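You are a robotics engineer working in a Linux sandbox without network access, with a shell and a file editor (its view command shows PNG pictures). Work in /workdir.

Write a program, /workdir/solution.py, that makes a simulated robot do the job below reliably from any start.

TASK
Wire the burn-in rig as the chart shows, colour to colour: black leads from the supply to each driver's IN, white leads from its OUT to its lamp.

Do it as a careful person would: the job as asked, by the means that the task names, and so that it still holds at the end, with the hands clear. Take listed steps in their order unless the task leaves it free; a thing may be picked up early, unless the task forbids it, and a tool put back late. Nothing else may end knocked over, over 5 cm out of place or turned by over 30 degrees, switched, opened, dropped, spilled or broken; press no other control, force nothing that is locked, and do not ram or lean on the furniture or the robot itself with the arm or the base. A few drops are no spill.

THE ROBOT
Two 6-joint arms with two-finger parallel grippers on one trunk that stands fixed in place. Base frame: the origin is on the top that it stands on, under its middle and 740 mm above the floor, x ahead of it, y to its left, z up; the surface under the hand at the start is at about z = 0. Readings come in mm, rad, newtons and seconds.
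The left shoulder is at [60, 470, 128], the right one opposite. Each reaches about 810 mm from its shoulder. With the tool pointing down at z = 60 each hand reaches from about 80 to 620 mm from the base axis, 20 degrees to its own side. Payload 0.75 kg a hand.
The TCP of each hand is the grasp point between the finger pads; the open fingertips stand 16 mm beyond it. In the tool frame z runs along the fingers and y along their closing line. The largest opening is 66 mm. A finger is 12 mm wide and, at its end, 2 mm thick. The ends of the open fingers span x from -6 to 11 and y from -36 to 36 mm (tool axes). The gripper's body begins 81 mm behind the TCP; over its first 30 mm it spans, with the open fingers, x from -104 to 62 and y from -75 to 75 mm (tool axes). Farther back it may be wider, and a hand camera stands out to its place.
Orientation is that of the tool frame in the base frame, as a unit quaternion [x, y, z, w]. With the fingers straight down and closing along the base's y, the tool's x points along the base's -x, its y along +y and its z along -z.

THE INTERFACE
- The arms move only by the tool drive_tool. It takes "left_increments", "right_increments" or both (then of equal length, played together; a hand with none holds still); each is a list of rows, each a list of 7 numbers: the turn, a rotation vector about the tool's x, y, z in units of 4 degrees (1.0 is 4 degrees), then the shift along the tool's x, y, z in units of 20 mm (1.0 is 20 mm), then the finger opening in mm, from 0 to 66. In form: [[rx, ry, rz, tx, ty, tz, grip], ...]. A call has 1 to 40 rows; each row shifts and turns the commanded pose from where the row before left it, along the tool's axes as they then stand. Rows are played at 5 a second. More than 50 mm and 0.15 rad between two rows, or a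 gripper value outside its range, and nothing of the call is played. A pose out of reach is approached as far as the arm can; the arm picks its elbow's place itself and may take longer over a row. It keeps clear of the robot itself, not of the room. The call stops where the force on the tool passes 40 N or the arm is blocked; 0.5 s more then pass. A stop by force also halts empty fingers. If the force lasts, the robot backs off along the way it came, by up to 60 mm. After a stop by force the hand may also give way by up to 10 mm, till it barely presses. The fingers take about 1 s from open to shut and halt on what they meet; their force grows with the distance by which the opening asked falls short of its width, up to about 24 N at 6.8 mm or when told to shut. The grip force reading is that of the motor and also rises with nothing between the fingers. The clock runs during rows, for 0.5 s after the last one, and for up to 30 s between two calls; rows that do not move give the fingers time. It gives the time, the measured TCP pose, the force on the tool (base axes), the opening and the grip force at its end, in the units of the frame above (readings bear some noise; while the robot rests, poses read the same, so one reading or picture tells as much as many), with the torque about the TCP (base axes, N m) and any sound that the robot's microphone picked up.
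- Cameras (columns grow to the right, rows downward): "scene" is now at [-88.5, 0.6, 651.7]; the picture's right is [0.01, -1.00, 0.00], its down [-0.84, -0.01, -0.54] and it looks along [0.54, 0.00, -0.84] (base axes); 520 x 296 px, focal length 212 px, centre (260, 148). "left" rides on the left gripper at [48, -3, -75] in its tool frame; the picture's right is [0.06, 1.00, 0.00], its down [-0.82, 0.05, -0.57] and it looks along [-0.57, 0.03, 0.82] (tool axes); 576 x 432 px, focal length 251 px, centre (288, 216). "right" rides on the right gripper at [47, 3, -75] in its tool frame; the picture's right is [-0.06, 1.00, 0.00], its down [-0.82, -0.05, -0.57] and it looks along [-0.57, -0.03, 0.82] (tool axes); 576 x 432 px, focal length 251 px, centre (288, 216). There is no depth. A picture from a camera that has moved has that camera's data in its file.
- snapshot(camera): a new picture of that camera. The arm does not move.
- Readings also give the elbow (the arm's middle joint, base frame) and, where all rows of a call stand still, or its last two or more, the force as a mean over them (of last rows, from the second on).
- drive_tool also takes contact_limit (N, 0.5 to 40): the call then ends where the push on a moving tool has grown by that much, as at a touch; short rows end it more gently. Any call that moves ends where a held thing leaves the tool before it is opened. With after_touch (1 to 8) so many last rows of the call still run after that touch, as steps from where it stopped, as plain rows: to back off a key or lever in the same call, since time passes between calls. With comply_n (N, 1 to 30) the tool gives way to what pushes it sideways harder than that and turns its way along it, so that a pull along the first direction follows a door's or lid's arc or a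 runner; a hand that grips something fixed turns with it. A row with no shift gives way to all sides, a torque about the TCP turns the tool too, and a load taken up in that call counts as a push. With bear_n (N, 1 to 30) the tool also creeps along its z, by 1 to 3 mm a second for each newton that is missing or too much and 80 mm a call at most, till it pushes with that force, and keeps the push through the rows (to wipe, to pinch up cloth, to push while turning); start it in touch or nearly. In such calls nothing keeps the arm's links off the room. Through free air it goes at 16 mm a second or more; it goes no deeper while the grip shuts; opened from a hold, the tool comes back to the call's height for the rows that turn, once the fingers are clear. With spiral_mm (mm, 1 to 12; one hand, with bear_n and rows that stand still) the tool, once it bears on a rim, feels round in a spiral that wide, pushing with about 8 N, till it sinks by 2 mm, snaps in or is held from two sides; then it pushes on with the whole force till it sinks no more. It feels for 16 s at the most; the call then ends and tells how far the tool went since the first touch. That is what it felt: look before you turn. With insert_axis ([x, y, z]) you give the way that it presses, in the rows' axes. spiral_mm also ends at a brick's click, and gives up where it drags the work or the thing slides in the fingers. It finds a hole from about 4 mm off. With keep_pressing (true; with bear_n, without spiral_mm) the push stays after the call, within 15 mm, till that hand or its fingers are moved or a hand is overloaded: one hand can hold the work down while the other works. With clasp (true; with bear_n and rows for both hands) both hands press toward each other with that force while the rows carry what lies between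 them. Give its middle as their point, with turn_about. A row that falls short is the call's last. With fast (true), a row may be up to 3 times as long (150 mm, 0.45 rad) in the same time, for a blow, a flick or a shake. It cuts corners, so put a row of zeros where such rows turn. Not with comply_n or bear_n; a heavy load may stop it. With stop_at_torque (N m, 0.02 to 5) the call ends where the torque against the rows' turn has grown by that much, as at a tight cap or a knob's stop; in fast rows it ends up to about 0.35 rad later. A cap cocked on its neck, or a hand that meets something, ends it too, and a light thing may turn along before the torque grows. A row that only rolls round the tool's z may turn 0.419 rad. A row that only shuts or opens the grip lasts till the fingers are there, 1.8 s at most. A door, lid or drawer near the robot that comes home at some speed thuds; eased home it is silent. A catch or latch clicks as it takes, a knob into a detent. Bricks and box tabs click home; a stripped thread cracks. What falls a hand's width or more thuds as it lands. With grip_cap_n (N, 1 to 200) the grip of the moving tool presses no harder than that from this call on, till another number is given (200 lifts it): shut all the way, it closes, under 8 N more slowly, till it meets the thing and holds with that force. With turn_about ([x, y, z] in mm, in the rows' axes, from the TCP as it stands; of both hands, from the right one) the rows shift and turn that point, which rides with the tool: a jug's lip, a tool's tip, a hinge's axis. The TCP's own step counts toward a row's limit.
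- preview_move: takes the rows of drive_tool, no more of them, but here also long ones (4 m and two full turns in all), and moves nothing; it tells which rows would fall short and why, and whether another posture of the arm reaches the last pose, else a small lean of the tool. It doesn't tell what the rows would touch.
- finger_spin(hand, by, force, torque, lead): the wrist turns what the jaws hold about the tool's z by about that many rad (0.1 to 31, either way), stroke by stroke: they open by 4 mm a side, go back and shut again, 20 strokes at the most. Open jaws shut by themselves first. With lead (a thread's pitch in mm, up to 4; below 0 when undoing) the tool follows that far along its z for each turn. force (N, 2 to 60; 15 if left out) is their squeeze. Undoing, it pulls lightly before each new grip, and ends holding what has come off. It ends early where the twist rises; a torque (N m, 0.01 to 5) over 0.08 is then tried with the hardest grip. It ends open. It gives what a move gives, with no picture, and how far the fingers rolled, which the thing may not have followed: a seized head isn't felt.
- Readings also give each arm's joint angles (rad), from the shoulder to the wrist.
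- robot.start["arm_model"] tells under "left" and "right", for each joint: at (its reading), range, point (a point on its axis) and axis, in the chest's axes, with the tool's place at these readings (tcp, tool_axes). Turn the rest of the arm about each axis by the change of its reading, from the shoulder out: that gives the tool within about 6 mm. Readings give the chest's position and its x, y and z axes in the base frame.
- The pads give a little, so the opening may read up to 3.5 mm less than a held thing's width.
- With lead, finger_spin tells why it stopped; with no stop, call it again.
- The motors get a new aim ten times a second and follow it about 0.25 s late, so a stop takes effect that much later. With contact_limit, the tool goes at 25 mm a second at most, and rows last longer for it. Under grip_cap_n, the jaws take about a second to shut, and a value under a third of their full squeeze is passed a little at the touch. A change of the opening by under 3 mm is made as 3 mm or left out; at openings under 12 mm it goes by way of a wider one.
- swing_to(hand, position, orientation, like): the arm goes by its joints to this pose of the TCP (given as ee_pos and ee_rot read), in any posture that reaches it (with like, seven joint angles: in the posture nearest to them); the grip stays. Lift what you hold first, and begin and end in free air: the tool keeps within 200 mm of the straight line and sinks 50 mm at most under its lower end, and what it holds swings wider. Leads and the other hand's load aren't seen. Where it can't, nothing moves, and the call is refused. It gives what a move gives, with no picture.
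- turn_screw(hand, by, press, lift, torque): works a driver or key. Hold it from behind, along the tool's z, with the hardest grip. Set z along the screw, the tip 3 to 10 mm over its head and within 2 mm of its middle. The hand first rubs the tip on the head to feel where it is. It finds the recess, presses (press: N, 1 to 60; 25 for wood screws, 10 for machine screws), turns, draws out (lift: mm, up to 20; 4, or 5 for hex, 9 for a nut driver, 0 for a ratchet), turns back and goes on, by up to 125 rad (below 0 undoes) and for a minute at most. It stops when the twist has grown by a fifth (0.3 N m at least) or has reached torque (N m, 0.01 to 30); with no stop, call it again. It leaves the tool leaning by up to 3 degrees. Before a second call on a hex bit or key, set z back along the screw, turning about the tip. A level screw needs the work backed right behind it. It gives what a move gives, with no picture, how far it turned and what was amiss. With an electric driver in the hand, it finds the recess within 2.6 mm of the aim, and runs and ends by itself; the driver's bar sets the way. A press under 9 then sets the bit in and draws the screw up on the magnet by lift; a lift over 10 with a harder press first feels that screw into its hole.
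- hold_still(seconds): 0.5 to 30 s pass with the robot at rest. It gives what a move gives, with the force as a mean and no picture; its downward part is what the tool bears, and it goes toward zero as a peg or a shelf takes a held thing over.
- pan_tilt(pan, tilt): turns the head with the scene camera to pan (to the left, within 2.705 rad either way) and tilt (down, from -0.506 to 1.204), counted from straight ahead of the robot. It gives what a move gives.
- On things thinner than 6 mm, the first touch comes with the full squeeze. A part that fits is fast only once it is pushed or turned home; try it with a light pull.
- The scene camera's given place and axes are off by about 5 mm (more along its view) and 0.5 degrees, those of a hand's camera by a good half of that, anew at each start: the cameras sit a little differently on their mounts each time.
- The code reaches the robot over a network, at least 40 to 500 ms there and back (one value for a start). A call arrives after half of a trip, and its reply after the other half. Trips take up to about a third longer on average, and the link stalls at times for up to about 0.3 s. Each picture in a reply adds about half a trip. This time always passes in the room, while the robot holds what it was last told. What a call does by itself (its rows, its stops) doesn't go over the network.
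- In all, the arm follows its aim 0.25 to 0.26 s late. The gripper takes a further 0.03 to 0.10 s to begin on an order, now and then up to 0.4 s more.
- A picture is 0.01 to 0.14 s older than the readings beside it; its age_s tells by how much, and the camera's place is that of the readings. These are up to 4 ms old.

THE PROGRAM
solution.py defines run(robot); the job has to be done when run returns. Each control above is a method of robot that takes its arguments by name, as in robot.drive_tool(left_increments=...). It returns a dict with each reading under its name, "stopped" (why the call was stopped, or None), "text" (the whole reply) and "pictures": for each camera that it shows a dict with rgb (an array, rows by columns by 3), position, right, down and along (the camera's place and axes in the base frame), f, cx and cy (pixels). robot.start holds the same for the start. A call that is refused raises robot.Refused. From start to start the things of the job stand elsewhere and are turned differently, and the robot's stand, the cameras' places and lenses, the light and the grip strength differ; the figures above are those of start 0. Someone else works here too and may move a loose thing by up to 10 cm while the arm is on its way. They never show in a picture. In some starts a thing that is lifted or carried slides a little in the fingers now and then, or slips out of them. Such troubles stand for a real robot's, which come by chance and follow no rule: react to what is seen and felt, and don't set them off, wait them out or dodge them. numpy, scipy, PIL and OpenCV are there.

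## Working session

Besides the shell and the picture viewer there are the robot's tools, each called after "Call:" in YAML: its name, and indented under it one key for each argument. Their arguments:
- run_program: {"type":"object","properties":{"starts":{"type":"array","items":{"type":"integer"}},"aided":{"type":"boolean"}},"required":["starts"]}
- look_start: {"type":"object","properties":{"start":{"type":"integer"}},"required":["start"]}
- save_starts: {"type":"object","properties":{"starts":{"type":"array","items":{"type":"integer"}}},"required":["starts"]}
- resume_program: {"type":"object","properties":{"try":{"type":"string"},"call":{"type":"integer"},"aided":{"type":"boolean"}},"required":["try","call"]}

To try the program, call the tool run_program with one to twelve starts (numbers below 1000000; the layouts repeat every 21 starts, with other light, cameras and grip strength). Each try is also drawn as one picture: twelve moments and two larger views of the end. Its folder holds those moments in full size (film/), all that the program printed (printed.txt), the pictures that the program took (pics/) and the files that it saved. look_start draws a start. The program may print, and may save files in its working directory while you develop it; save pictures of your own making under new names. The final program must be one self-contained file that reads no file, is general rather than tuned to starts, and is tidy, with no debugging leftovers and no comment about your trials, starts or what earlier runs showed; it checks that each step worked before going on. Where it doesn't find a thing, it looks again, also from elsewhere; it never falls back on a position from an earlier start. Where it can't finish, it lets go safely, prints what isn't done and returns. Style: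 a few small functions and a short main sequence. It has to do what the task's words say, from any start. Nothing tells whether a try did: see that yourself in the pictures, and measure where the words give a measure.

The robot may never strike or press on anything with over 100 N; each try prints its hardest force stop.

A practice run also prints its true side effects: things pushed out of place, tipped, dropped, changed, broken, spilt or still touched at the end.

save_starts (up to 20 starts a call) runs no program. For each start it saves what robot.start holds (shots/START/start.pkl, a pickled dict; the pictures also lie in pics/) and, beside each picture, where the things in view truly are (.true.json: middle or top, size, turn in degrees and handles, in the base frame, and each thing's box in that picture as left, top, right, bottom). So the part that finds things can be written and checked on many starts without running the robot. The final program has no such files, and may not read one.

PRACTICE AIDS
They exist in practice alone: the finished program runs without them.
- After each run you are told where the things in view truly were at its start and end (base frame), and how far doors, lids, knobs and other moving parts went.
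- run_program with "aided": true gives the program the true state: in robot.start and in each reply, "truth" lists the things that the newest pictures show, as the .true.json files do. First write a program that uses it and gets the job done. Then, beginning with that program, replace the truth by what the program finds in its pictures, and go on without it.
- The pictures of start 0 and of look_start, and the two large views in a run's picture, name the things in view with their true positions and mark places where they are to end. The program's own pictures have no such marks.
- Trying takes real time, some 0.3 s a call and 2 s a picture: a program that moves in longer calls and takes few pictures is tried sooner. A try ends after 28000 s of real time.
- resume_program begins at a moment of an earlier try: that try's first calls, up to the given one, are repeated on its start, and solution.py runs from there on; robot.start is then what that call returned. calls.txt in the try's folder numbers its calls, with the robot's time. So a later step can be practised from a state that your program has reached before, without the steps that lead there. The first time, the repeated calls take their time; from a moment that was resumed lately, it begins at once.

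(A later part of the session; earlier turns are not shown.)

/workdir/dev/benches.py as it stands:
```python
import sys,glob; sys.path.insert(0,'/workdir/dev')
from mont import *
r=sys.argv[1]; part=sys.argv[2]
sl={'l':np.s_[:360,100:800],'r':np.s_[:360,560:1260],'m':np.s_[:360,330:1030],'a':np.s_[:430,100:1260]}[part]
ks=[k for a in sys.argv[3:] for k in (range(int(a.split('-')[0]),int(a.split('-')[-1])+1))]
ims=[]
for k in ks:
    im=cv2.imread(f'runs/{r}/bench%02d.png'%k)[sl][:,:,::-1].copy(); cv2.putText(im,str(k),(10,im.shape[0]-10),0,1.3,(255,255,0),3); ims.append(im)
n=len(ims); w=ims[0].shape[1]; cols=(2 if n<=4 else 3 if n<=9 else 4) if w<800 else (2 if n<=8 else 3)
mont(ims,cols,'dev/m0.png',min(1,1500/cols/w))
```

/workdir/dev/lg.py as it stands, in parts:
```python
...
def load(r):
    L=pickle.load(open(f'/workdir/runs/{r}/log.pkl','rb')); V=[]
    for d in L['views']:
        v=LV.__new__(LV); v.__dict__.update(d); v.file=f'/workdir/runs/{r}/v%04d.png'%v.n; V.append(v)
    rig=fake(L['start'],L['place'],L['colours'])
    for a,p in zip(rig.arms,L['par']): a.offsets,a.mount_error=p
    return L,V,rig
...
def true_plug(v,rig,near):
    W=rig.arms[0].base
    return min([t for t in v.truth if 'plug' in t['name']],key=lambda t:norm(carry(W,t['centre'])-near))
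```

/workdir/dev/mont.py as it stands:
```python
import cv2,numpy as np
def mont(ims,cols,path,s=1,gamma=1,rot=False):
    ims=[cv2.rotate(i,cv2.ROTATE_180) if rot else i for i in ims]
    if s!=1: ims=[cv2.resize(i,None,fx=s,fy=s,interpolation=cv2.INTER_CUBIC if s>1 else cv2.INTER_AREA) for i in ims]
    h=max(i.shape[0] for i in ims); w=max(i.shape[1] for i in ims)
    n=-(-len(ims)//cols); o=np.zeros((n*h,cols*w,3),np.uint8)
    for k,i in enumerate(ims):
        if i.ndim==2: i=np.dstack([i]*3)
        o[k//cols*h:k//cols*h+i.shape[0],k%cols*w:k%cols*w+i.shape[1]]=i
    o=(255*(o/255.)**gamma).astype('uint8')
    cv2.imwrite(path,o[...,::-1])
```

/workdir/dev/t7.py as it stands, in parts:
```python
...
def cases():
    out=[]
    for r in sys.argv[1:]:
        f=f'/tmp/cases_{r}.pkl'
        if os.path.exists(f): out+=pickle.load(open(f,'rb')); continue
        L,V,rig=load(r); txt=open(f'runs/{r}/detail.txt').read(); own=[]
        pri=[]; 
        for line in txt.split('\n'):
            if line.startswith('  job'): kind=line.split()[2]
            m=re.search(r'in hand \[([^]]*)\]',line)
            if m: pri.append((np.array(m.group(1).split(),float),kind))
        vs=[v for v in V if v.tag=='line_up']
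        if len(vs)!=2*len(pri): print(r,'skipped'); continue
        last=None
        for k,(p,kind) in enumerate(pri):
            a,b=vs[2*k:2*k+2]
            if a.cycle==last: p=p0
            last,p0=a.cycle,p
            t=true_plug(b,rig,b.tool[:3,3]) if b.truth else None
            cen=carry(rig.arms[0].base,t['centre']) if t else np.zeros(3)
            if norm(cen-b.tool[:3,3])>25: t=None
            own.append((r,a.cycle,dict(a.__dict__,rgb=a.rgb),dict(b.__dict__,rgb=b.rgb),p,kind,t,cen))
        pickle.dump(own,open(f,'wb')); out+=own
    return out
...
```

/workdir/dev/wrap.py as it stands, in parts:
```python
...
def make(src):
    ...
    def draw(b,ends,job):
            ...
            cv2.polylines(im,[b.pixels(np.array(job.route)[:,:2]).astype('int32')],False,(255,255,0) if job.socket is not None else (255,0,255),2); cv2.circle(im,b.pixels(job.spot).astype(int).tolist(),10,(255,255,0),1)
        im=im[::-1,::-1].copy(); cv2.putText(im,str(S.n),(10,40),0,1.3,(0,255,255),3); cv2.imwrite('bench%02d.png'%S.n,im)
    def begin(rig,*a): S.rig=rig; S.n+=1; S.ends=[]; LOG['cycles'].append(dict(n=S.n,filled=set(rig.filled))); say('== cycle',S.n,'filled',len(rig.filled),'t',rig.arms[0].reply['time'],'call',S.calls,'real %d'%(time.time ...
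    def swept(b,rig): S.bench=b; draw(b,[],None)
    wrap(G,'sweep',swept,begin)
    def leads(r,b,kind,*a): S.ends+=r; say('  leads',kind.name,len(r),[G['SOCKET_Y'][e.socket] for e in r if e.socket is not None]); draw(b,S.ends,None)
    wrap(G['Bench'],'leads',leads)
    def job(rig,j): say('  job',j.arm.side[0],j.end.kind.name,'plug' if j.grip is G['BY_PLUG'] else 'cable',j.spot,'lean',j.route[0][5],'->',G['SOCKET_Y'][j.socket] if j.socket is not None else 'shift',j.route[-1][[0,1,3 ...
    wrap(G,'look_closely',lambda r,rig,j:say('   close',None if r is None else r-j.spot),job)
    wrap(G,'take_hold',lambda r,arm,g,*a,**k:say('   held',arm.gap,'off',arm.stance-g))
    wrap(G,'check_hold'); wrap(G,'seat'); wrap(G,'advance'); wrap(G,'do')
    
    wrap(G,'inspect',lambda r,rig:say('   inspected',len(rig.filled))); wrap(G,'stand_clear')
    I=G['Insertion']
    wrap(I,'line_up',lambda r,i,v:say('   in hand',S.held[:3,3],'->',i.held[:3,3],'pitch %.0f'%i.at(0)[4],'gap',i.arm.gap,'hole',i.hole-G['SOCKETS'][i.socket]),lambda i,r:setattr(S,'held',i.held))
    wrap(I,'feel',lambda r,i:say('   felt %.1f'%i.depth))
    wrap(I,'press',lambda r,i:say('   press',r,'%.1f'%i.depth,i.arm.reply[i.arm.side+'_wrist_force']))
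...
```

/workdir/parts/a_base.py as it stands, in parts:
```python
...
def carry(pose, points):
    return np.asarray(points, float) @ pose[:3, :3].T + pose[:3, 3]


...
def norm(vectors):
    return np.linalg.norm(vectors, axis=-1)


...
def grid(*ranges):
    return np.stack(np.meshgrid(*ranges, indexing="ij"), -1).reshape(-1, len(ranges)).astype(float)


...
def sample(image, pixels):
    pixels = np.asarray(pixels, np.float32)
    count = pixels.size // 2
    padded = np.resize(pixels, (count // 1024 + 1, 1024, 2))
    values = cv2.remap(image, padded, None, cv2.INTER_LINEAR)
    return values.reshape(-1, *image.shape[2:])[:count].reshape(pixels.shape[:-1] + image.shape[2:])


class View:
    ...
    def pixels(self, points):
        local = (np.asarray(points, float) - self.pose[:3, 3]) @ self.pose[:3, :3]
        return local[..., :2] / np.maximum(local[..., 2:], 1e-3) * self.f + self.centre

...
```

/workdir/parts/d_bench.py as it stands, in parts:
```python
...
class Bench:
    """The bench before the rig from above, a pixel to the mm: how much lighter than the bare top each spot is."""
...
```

View /workdir/dev/m0.png

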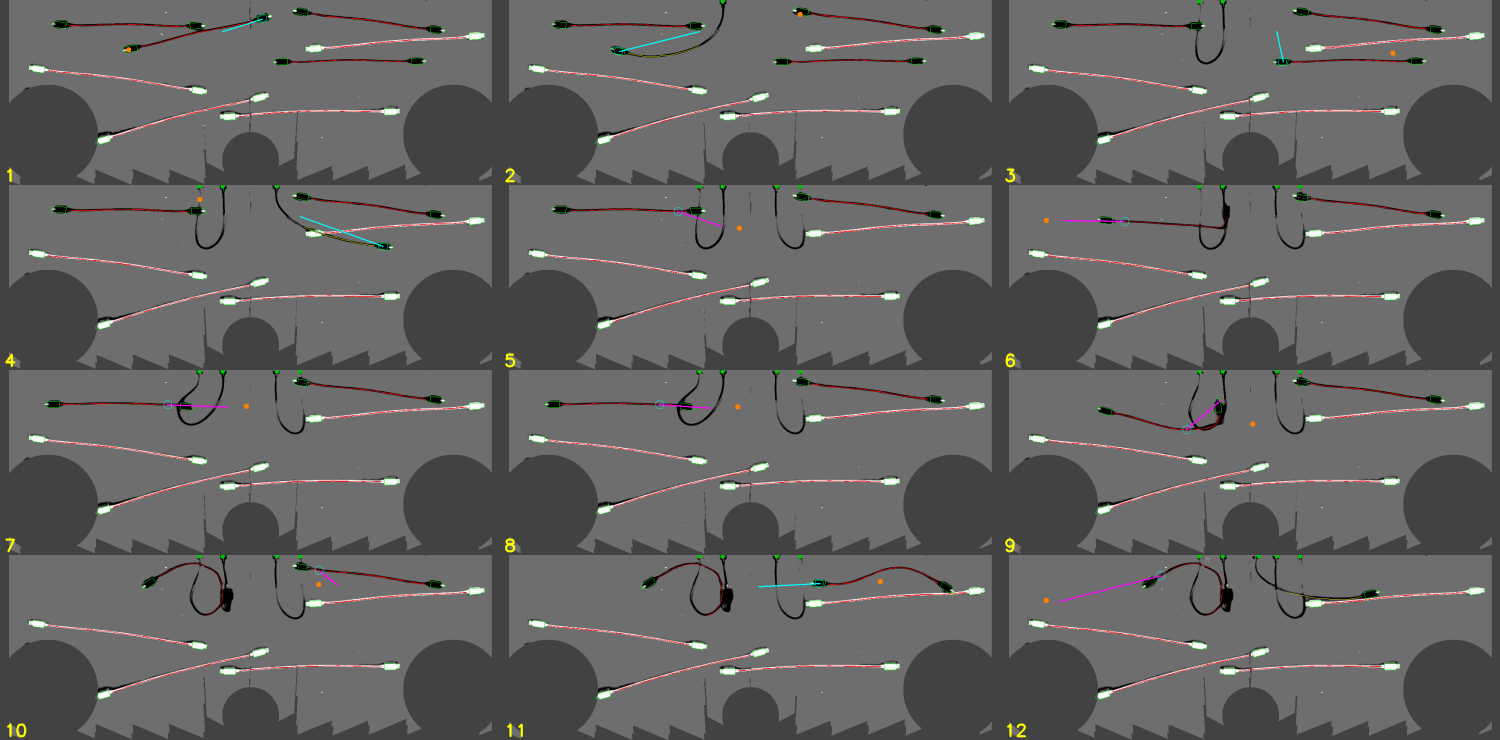

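```bash
cd /workdir; for a in "019_start3 18 22" "019_start5 30 32" "019_start0 17 19" "019_start0 24 24"; do set -- $a; echo $1; awk "/== cycle $2 /,/== cycle $(($3+1)) /" runs/$1/detail.txt | grep -v "leads\|close\|== " | cut -c1-125 | sed 's/ off .*//; s/hole .*//; s/  */ /g' | tr '\n' '|' | sed 's/ job/\njob/g'; echo; done; cat > dev/inh.py <<'E'
from lg import *
ims=[]
for a in sys.argv[1:]:
    r,cs=a.split(':'); L,V,rig=load(r)
    for c in map(int,cs.split(',')):
        for v in [v for v in V if v.tag=='line_up' and v.cycle==c][1::2]:
            t=true_plug(v,rig,v.tool[:3,3]) if v.truth else None; p=v.pixels(carry(v.tool,[0,0,11]))
            if t and norm(carry(rig.arms[0].base,t['centre'])-v.tool[:3,3])>30: t=None
            im=cv2.resize(cv2.getRectSubPix(v.rgb,(90,200),(p[0],p[1]+10)),None,fx=2.1,fy=2.1,interpolation=cv2.INTER_CUBIC)[::-1,::-1]
            im=(255*(im/255.)**.8).astype('uint8').copy(); cv2.putText(im,f"{r[9:]}.{c} "+(f"{t['tilt']} {t['yaw']:.0f}" if t else ''),(5,410),0,.6,(255,0,0),2); ims.append(im)
mont(ims,8,'dev/m0.png',1)
E
python3 dev/inh.py 019_start3:18,19,21,22,25 019_start5:30,31,32 019_start0:19,24,26
```

```text
019_start3

job l white plug [-129.3 367.5 99.5] lean 0.0 -> 319 [-75 319 0 0]| held 12.8| in hand [-3.1 -0. 11.7] -> [-1.3 0.2 11.4] pitch 1 gap 12.8 | felt 1.6| press True 9.4 [2.6, 0.4, -1.6]|
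job l white plug [-149.6 23.8 -58. ] lean 0.0 -> 159 [-75 159 0 0]| held 11.0| in hand [ 0.1 -0. 12.4] -> [-5.3 0.1 13.3] pitch -7 gap 11.0 | felt 3.7| press False 4.7 [3.1, -2.9, -1.0]| TROUBLE in line_up : a plug sits askew in the fingers|
job l white plug [-150.8 31.5 -66. ] lean 0.0 -> 159 [-75 159 0 0]|
job l white cable [-164.4 70.9 -83. ] lean 0.0 -> shift [-183.4 85.5 -140.3 0. ]|
job l white cable [-160.1 90.3 -109. ] lean 0.0 -> shift [-164.4 91.6 -166.3 0. ]| held 0.6|
job l white plug [-172.7 41.8 -73. ] lean 0.0 -> 159 [-75 159 0 0]| held 11.0| in hand [-1.6 -0. 12.1] -> [-1.9 1.1 10.3] pitch -2 gap 11.0 | felt 0.5| press False 0.5 [1.7, -2.5, 1.4]| in hand [-1.9 1.1 10.3] -> [-1. -0.6 9.1] pitch -0 gap 11.0 | felt -0.5| press False -0.4 [4.2, -5.0, 1.3]| TROUBLE in seat : the plug does not go into the red driver's socket for the white lead|
job l white plug [-172.5 42.2 -74. ] lean 0.0 -> 159 [-75 159 0 0]| held 11.0| in hand [-2.1 -0. 12.7] -> [-2.4 1.1 10.9] pitch -2 gap 11.0 | felt 1.0| press False 1.0 [7.6, -5.6, 4.0]| in hand [-2.4 1.1 10.9] -> [-1.4 -0.5 9.4] pitch -3 gap 11.0 | felt 1.1| press False 1.0 [3.5, -4.6, 0.0]| TROUBLE in seat : the plug does not go into the red driver's socket for the white lead|
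019_start5

job l white cable [-187.6 407.2 -58.7] lean 0.0 -> shift [-163.5 403.7 -110.9 0. ]| held 1.6|
job l white plug [-146.3 440.8 70.4] lean 0.0 -> 403 [-75 403 0 0]| held 10.8| in hand [-1.9 -0. 10.6] -> [-1.7 0.3 9.1] pitch -2 gap 10.8 | felt 1.1| press False 1.2 [3.7, -1.0, 3.8]| TROUBLE in line_up : a plug sits askew in the fingers|
job l white plug [-144.3 443.8 53.1] lean 0.0 -> 403 [-75 403 0 0]| held 10.8| in hand [-2.1 -0. 11.7] -> [-1.8 0.5 10.2] pitch -1 gap 10.8 | felt 0.3| press False 0.7 [4.9, -0.6, 1.8]| in hand [-1.8 0.5 10.2] -> [-1.1 0.3 9. ] pitch -2 gap 10.8 | felt -0.1| press False -0.0 [5.5, -0.5, -1.3]| TROUBLE in seat : the plug does not go into the green lamp's socket for the white lead|
019_start0

job r white cable [ -73.8 -146.1 70. ] lean 0.0 -> shift [-146.5 -111.3 89.3 0. ]| held 2.9| heard pop let_go| inspected 11|
job r black plug [ -44.6 -205.3 -26.4] lean 0.0 -> -207 [ -75 -207 0 0]| held 13.1| in hand [-0.7 0. 10.5] -> [ 0.4 -0.9 10.2] pitch 1 gap 13.1 | felt 3.0| press True 9.1 [-0.5, -0.3, -3.5]|
job r white plug [-133.8 -396.5 -102.7] lean 0.0 -> -403 [ -75 -403 0 0]| held 10.9| in hand [-2. 0. 11.] -> [-5.7 -0.8 18.8] pitch -13 gap 10.9 | felt 3.1| press False 5.7 [-2.1, 1.5, -0.5]| in hand [-5.7 -0.8 18.8] -> [-5.4 -0.8 19.2] pitch -13 gap 10.9 | felt 3.3| press False 5.5 [3.6, 2.2, 0.5]| TROUBLE in seat : the plug does not go into the yellow lamp's socket for the white lead|
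019_start0

job r white plug [ -90.6 -200.1 54. ] lean 0.0 -> -159 [ -75 -159 0 0]| held 10.9| in hand [-3.4 0. 9.8] -> [-4.4 -0.9 15.8] pitch 6 gap 10.9 | felt 3.5| press False 3.7 [1.7, 4.1, 4.6]| TROUBLE in line_up : a plug sits askew in the fingers|
```

View /workdir/dev/m0.png

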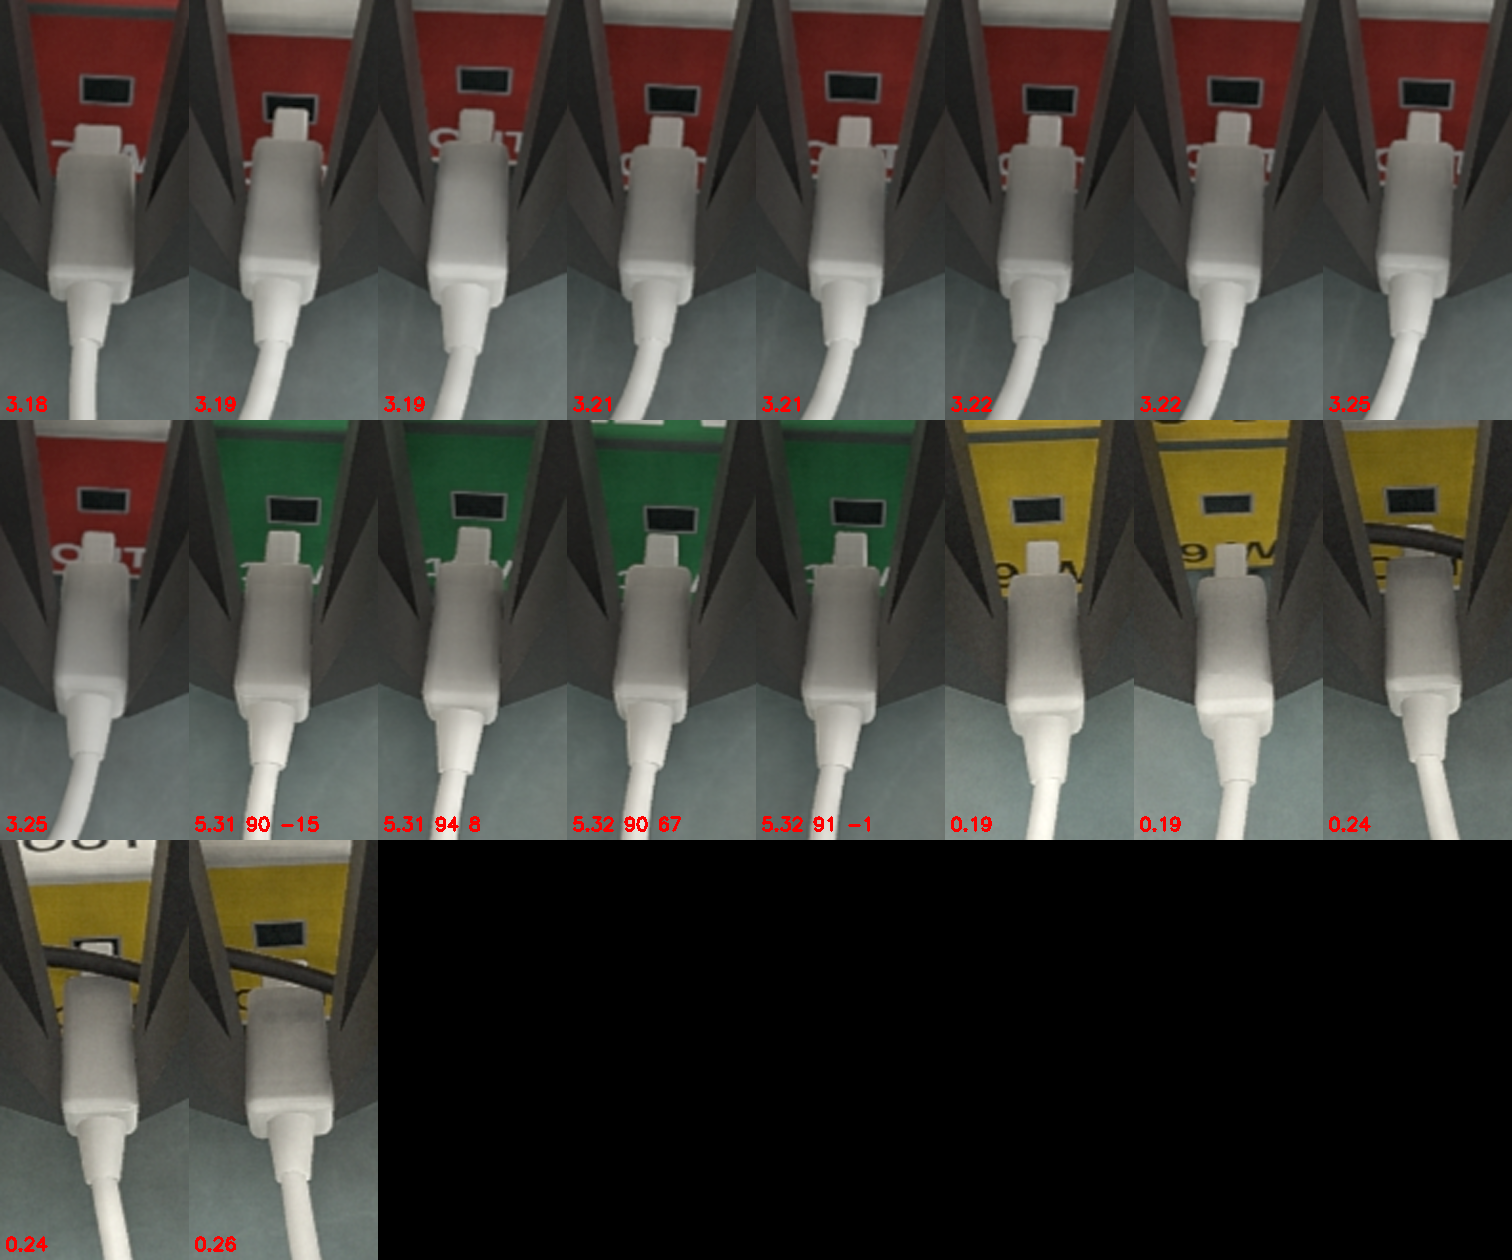

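```bash
cd /workdir; python3 dev/benches.py 019_start0 a 1-18
```

```text
(no output)
```

View /workdir/dev/m0.png

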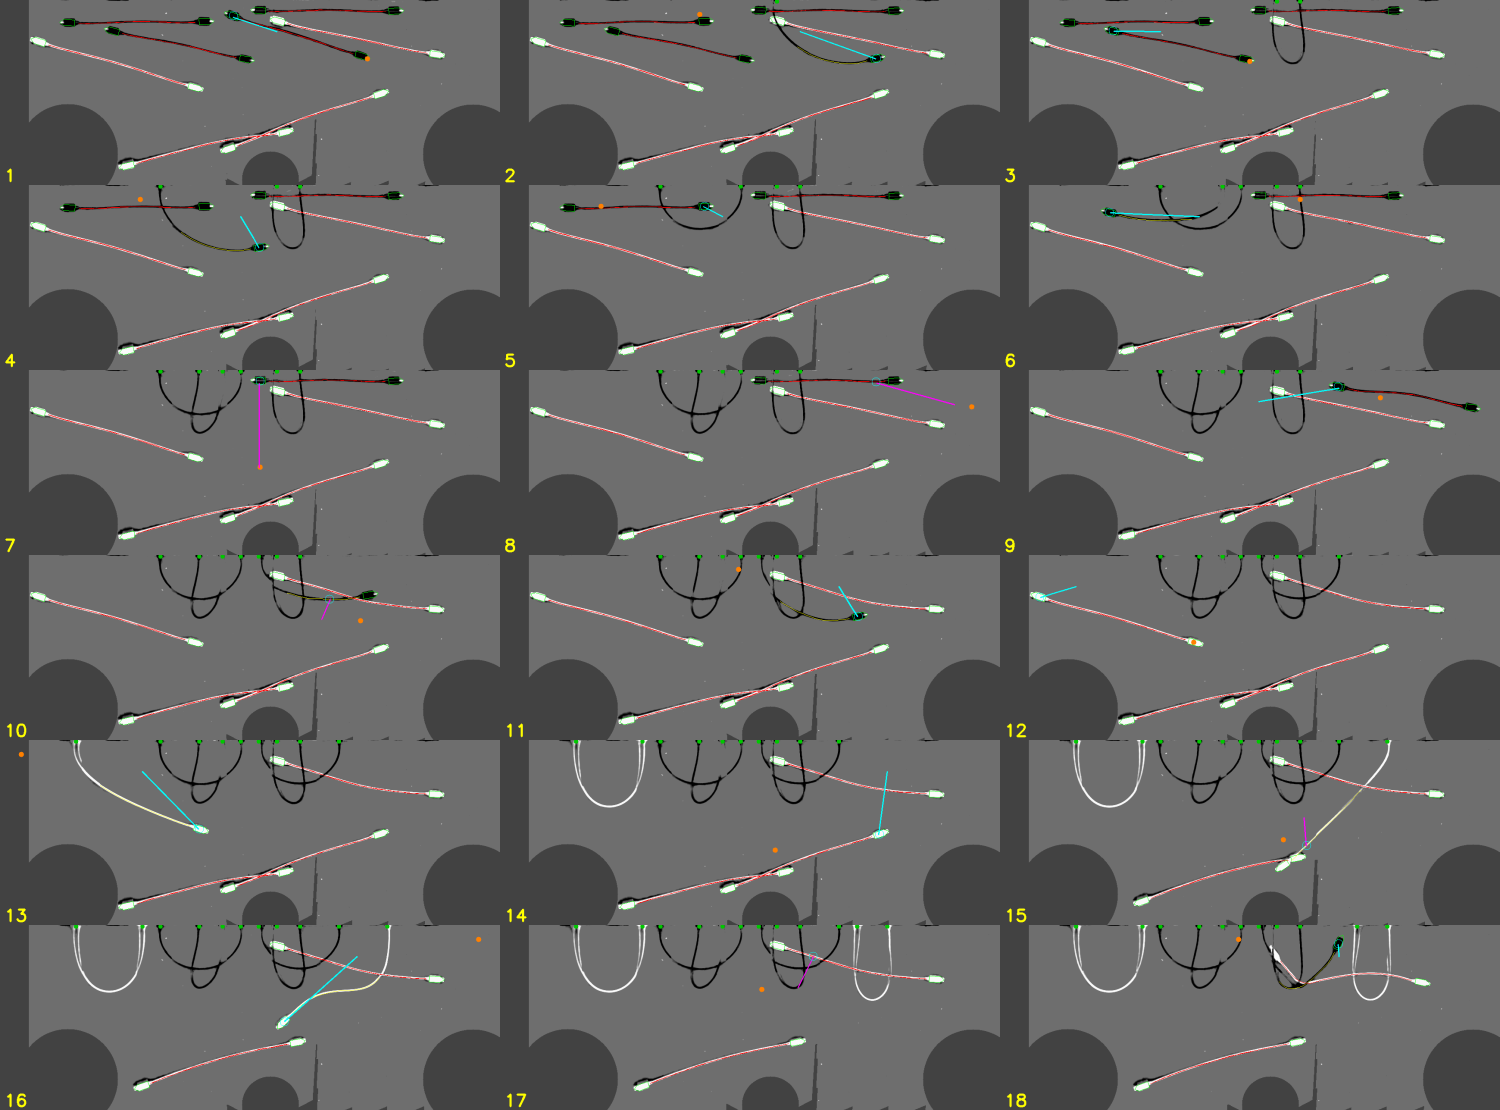

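```bash
cd /workdir; ls shots | tr '\n' ' '; ls shots/0 shots/0/pics; python3 - <<'E'
import json,glob
for s in (0,1,7):
    d=json.load(open(glob.glob(f'shots/{s}/**/*scene*.true.json',recursive=True)[0]))
    L=d if isinstance(d,list) else d.get('things',d)
    print(s,len(L),[t['name'][:7] for t in L])
print(L[0],L[1])
E
```

```text
0 1 10 11 12 13 14 15 16 17 18 19 2 3 4 5 6 7 8 9 shots/0:
pics
start.pkl

shots/0/pics:
000_left.json
000_left.png
000_left.true.json
000_right.json
000_right.png
000_right.true.json
000_scene.json
000_scene.png
000_scene.true.json
0 16 ['black l', 'round p', 'round p', 'black l', 'round p', 'round p', 'black l', 'round p', 'round p', 'black l', 'round p', 'round p', 'white l', 'flat pl', 'flat pl', 'white l']
1 16 ['black l', 'round p', 'round p', 'black l', 'round p', 'round p', 'black l', 'round p', 'round p', 'black l', 'round p', 'round p', 'white l', 'flat pl', 'flat pl', 'white l']
7 16 ['black l', 'round p', 'round p', 'black l', 'round p', 'round p', 'black l', 'round p', 'round p', 'black l', 'round p', 'round p', 'white l', 'flat pl', 'flat pl', 'white l']
{'name': 'black lead', 'centre': [387.0, 241.0, 3.0], 'corners': [[394.0, 376.0, 6.0], [394.0, 376.0, 6.0], [378.0, 107.0, 6.0], [378.0, 107.0, 6.0]], 'top_z': 6.0, 'box': [202, 116, 260, 130]} {'name': 'round plug', 'centre': [395.0, 397.0, 6.0], 'size': [14.0, 12.0, 45.0], 'yaw': -3.0, 'tilt': 90, 'foot_top_z': [0.0, 12.0]}
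```

```bash
cd /workdir; cat > dev/close.py <<'E'
"""Close looks of given cycles: the picture, and the mosaic with the finger area."""
from lg import *
import re
ims=[]
for a in sys.argv[1:]:
    r,cs=a.split(':'); L,V,rig=load(r); J={}
    for l in open(f'runs/{r}/detail.txt'):
        if l.startswith('=='): c=int(l.split()[2])
        if l.startswith('  job'): J.setdefault(c,[]).append((l.split()[3],np.array(re.search(r'\[([^]]*)\]',l).group(1).split(),float)))
    for c in cs.split(','):
        c,k=(list(map(int,c.split('.')))+[0])[:2]
        v=[v for v in V if v.tag=='look_closely' and v.cycle==c][k]; g,spot=J[c][k]; grip=BY_PLUG if g=='plug' else BY_CABLE
        b=Bench([v],rig); pts=spot[:2]+grid(np.arange(45,-45,-.5),np.arange(45,-45,-.5)).reshape(180,180,2)
        raw=sample(v.rgb,v.pixels(np.dstack([pts,np.full((180,180),4)]))); raw=(255*(raw/255.)**.7).astype('uint8')
        m=draw(b)[::-1,::-1].copy(); m[b.taken>0,0]//=2; m[b.taken>0,2]=255; m=sample(m,b.pixels(pts)).copy()
        for sgn in(1,-1):
            q=lay(spot,[[-13,sgn*(grip.width/2+3.5)],[grip.nose,sgn*(grip.width/2+3.5)],[grip.nose,sgn*(grip.opening/2+4)],[-13,sgn*(grip.opening/2+4)]])
            cv2.polylines(m,[np.int32((spot[:2]+45-q)[:,::-1]*2)],True,(255,0,0))
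        cv2.putText(raw,f'{r[9:]}.{c}.{k}',(2,175),0,.5,(255,255,0)); ims.append(np.vstack([raw,m]))
mont(ims,8,'dev/m0.png',1)
E
python3 dev/close.py 019_start1:8,9,10,11,11.1,12,18,23,25,25.1,25.3,26 019_start0:7,10,15 019_start5:4
```

```text
Traceback (most recent call last):
  File "/workdir/dev/close.py", line 12, in <module>
    v=[v for v in V if v.tag=='look_closely' and v.cycle==c][k]; g,spot=J[c][k]; grip=BY_PLUG if g=='plug' else BY_CABLE
      ~~~~~~~~~~~~~~~~~~~~~~~~~~~~~~~~~~~~~~~~~~~~~~~~~~~~~~^^^
IndexError: list index out of range
```

View /workdir/dev/m0.png

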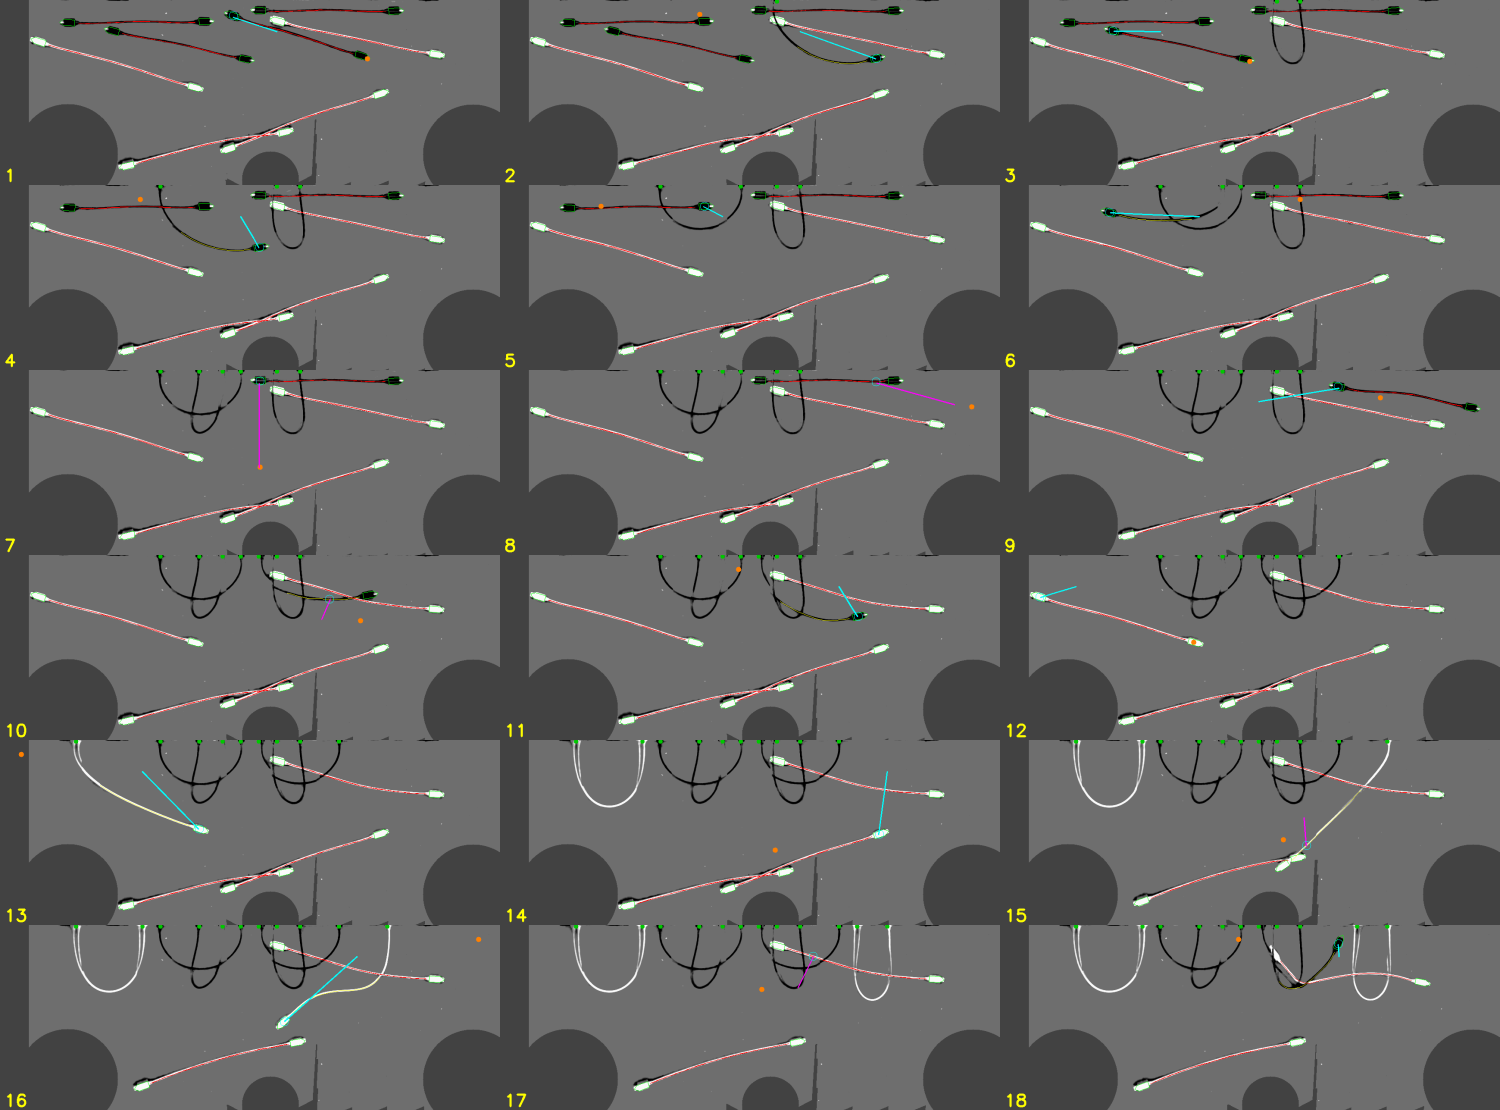

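```bash
cd /workdir; python3 - <<'E'
s=open('dev/close.py').read()
s=s.replace("        if l.startswith('  job')","        if ('close None' in l or 'in look_closely' in l) and (cs=='*' or str(c) in cs.split(',')): want.append(f'{c}.{len(J[c])-1}')\n        if l.startswith('  job')").replace("J={}","J={}; want=[]; seen=[]")
s=s.replace("for c in cs.split(','):","for c in want:").replace("        b=Bench([v],rig);","        if any(norm((spot-o)[:2])<6 for o in seen): continue\n        seen.append(spot); b=Bench([v],rig);").replace("mont(ims,8","print(len(ims)); mont(ims[:24],8")
open('dev/close.py','w').write(s)
E
python3 dev/close.py '019_start1:*' 019_start0:7,10,15 019_start5:4,7,10 019_start3:13
```

```text
22
```

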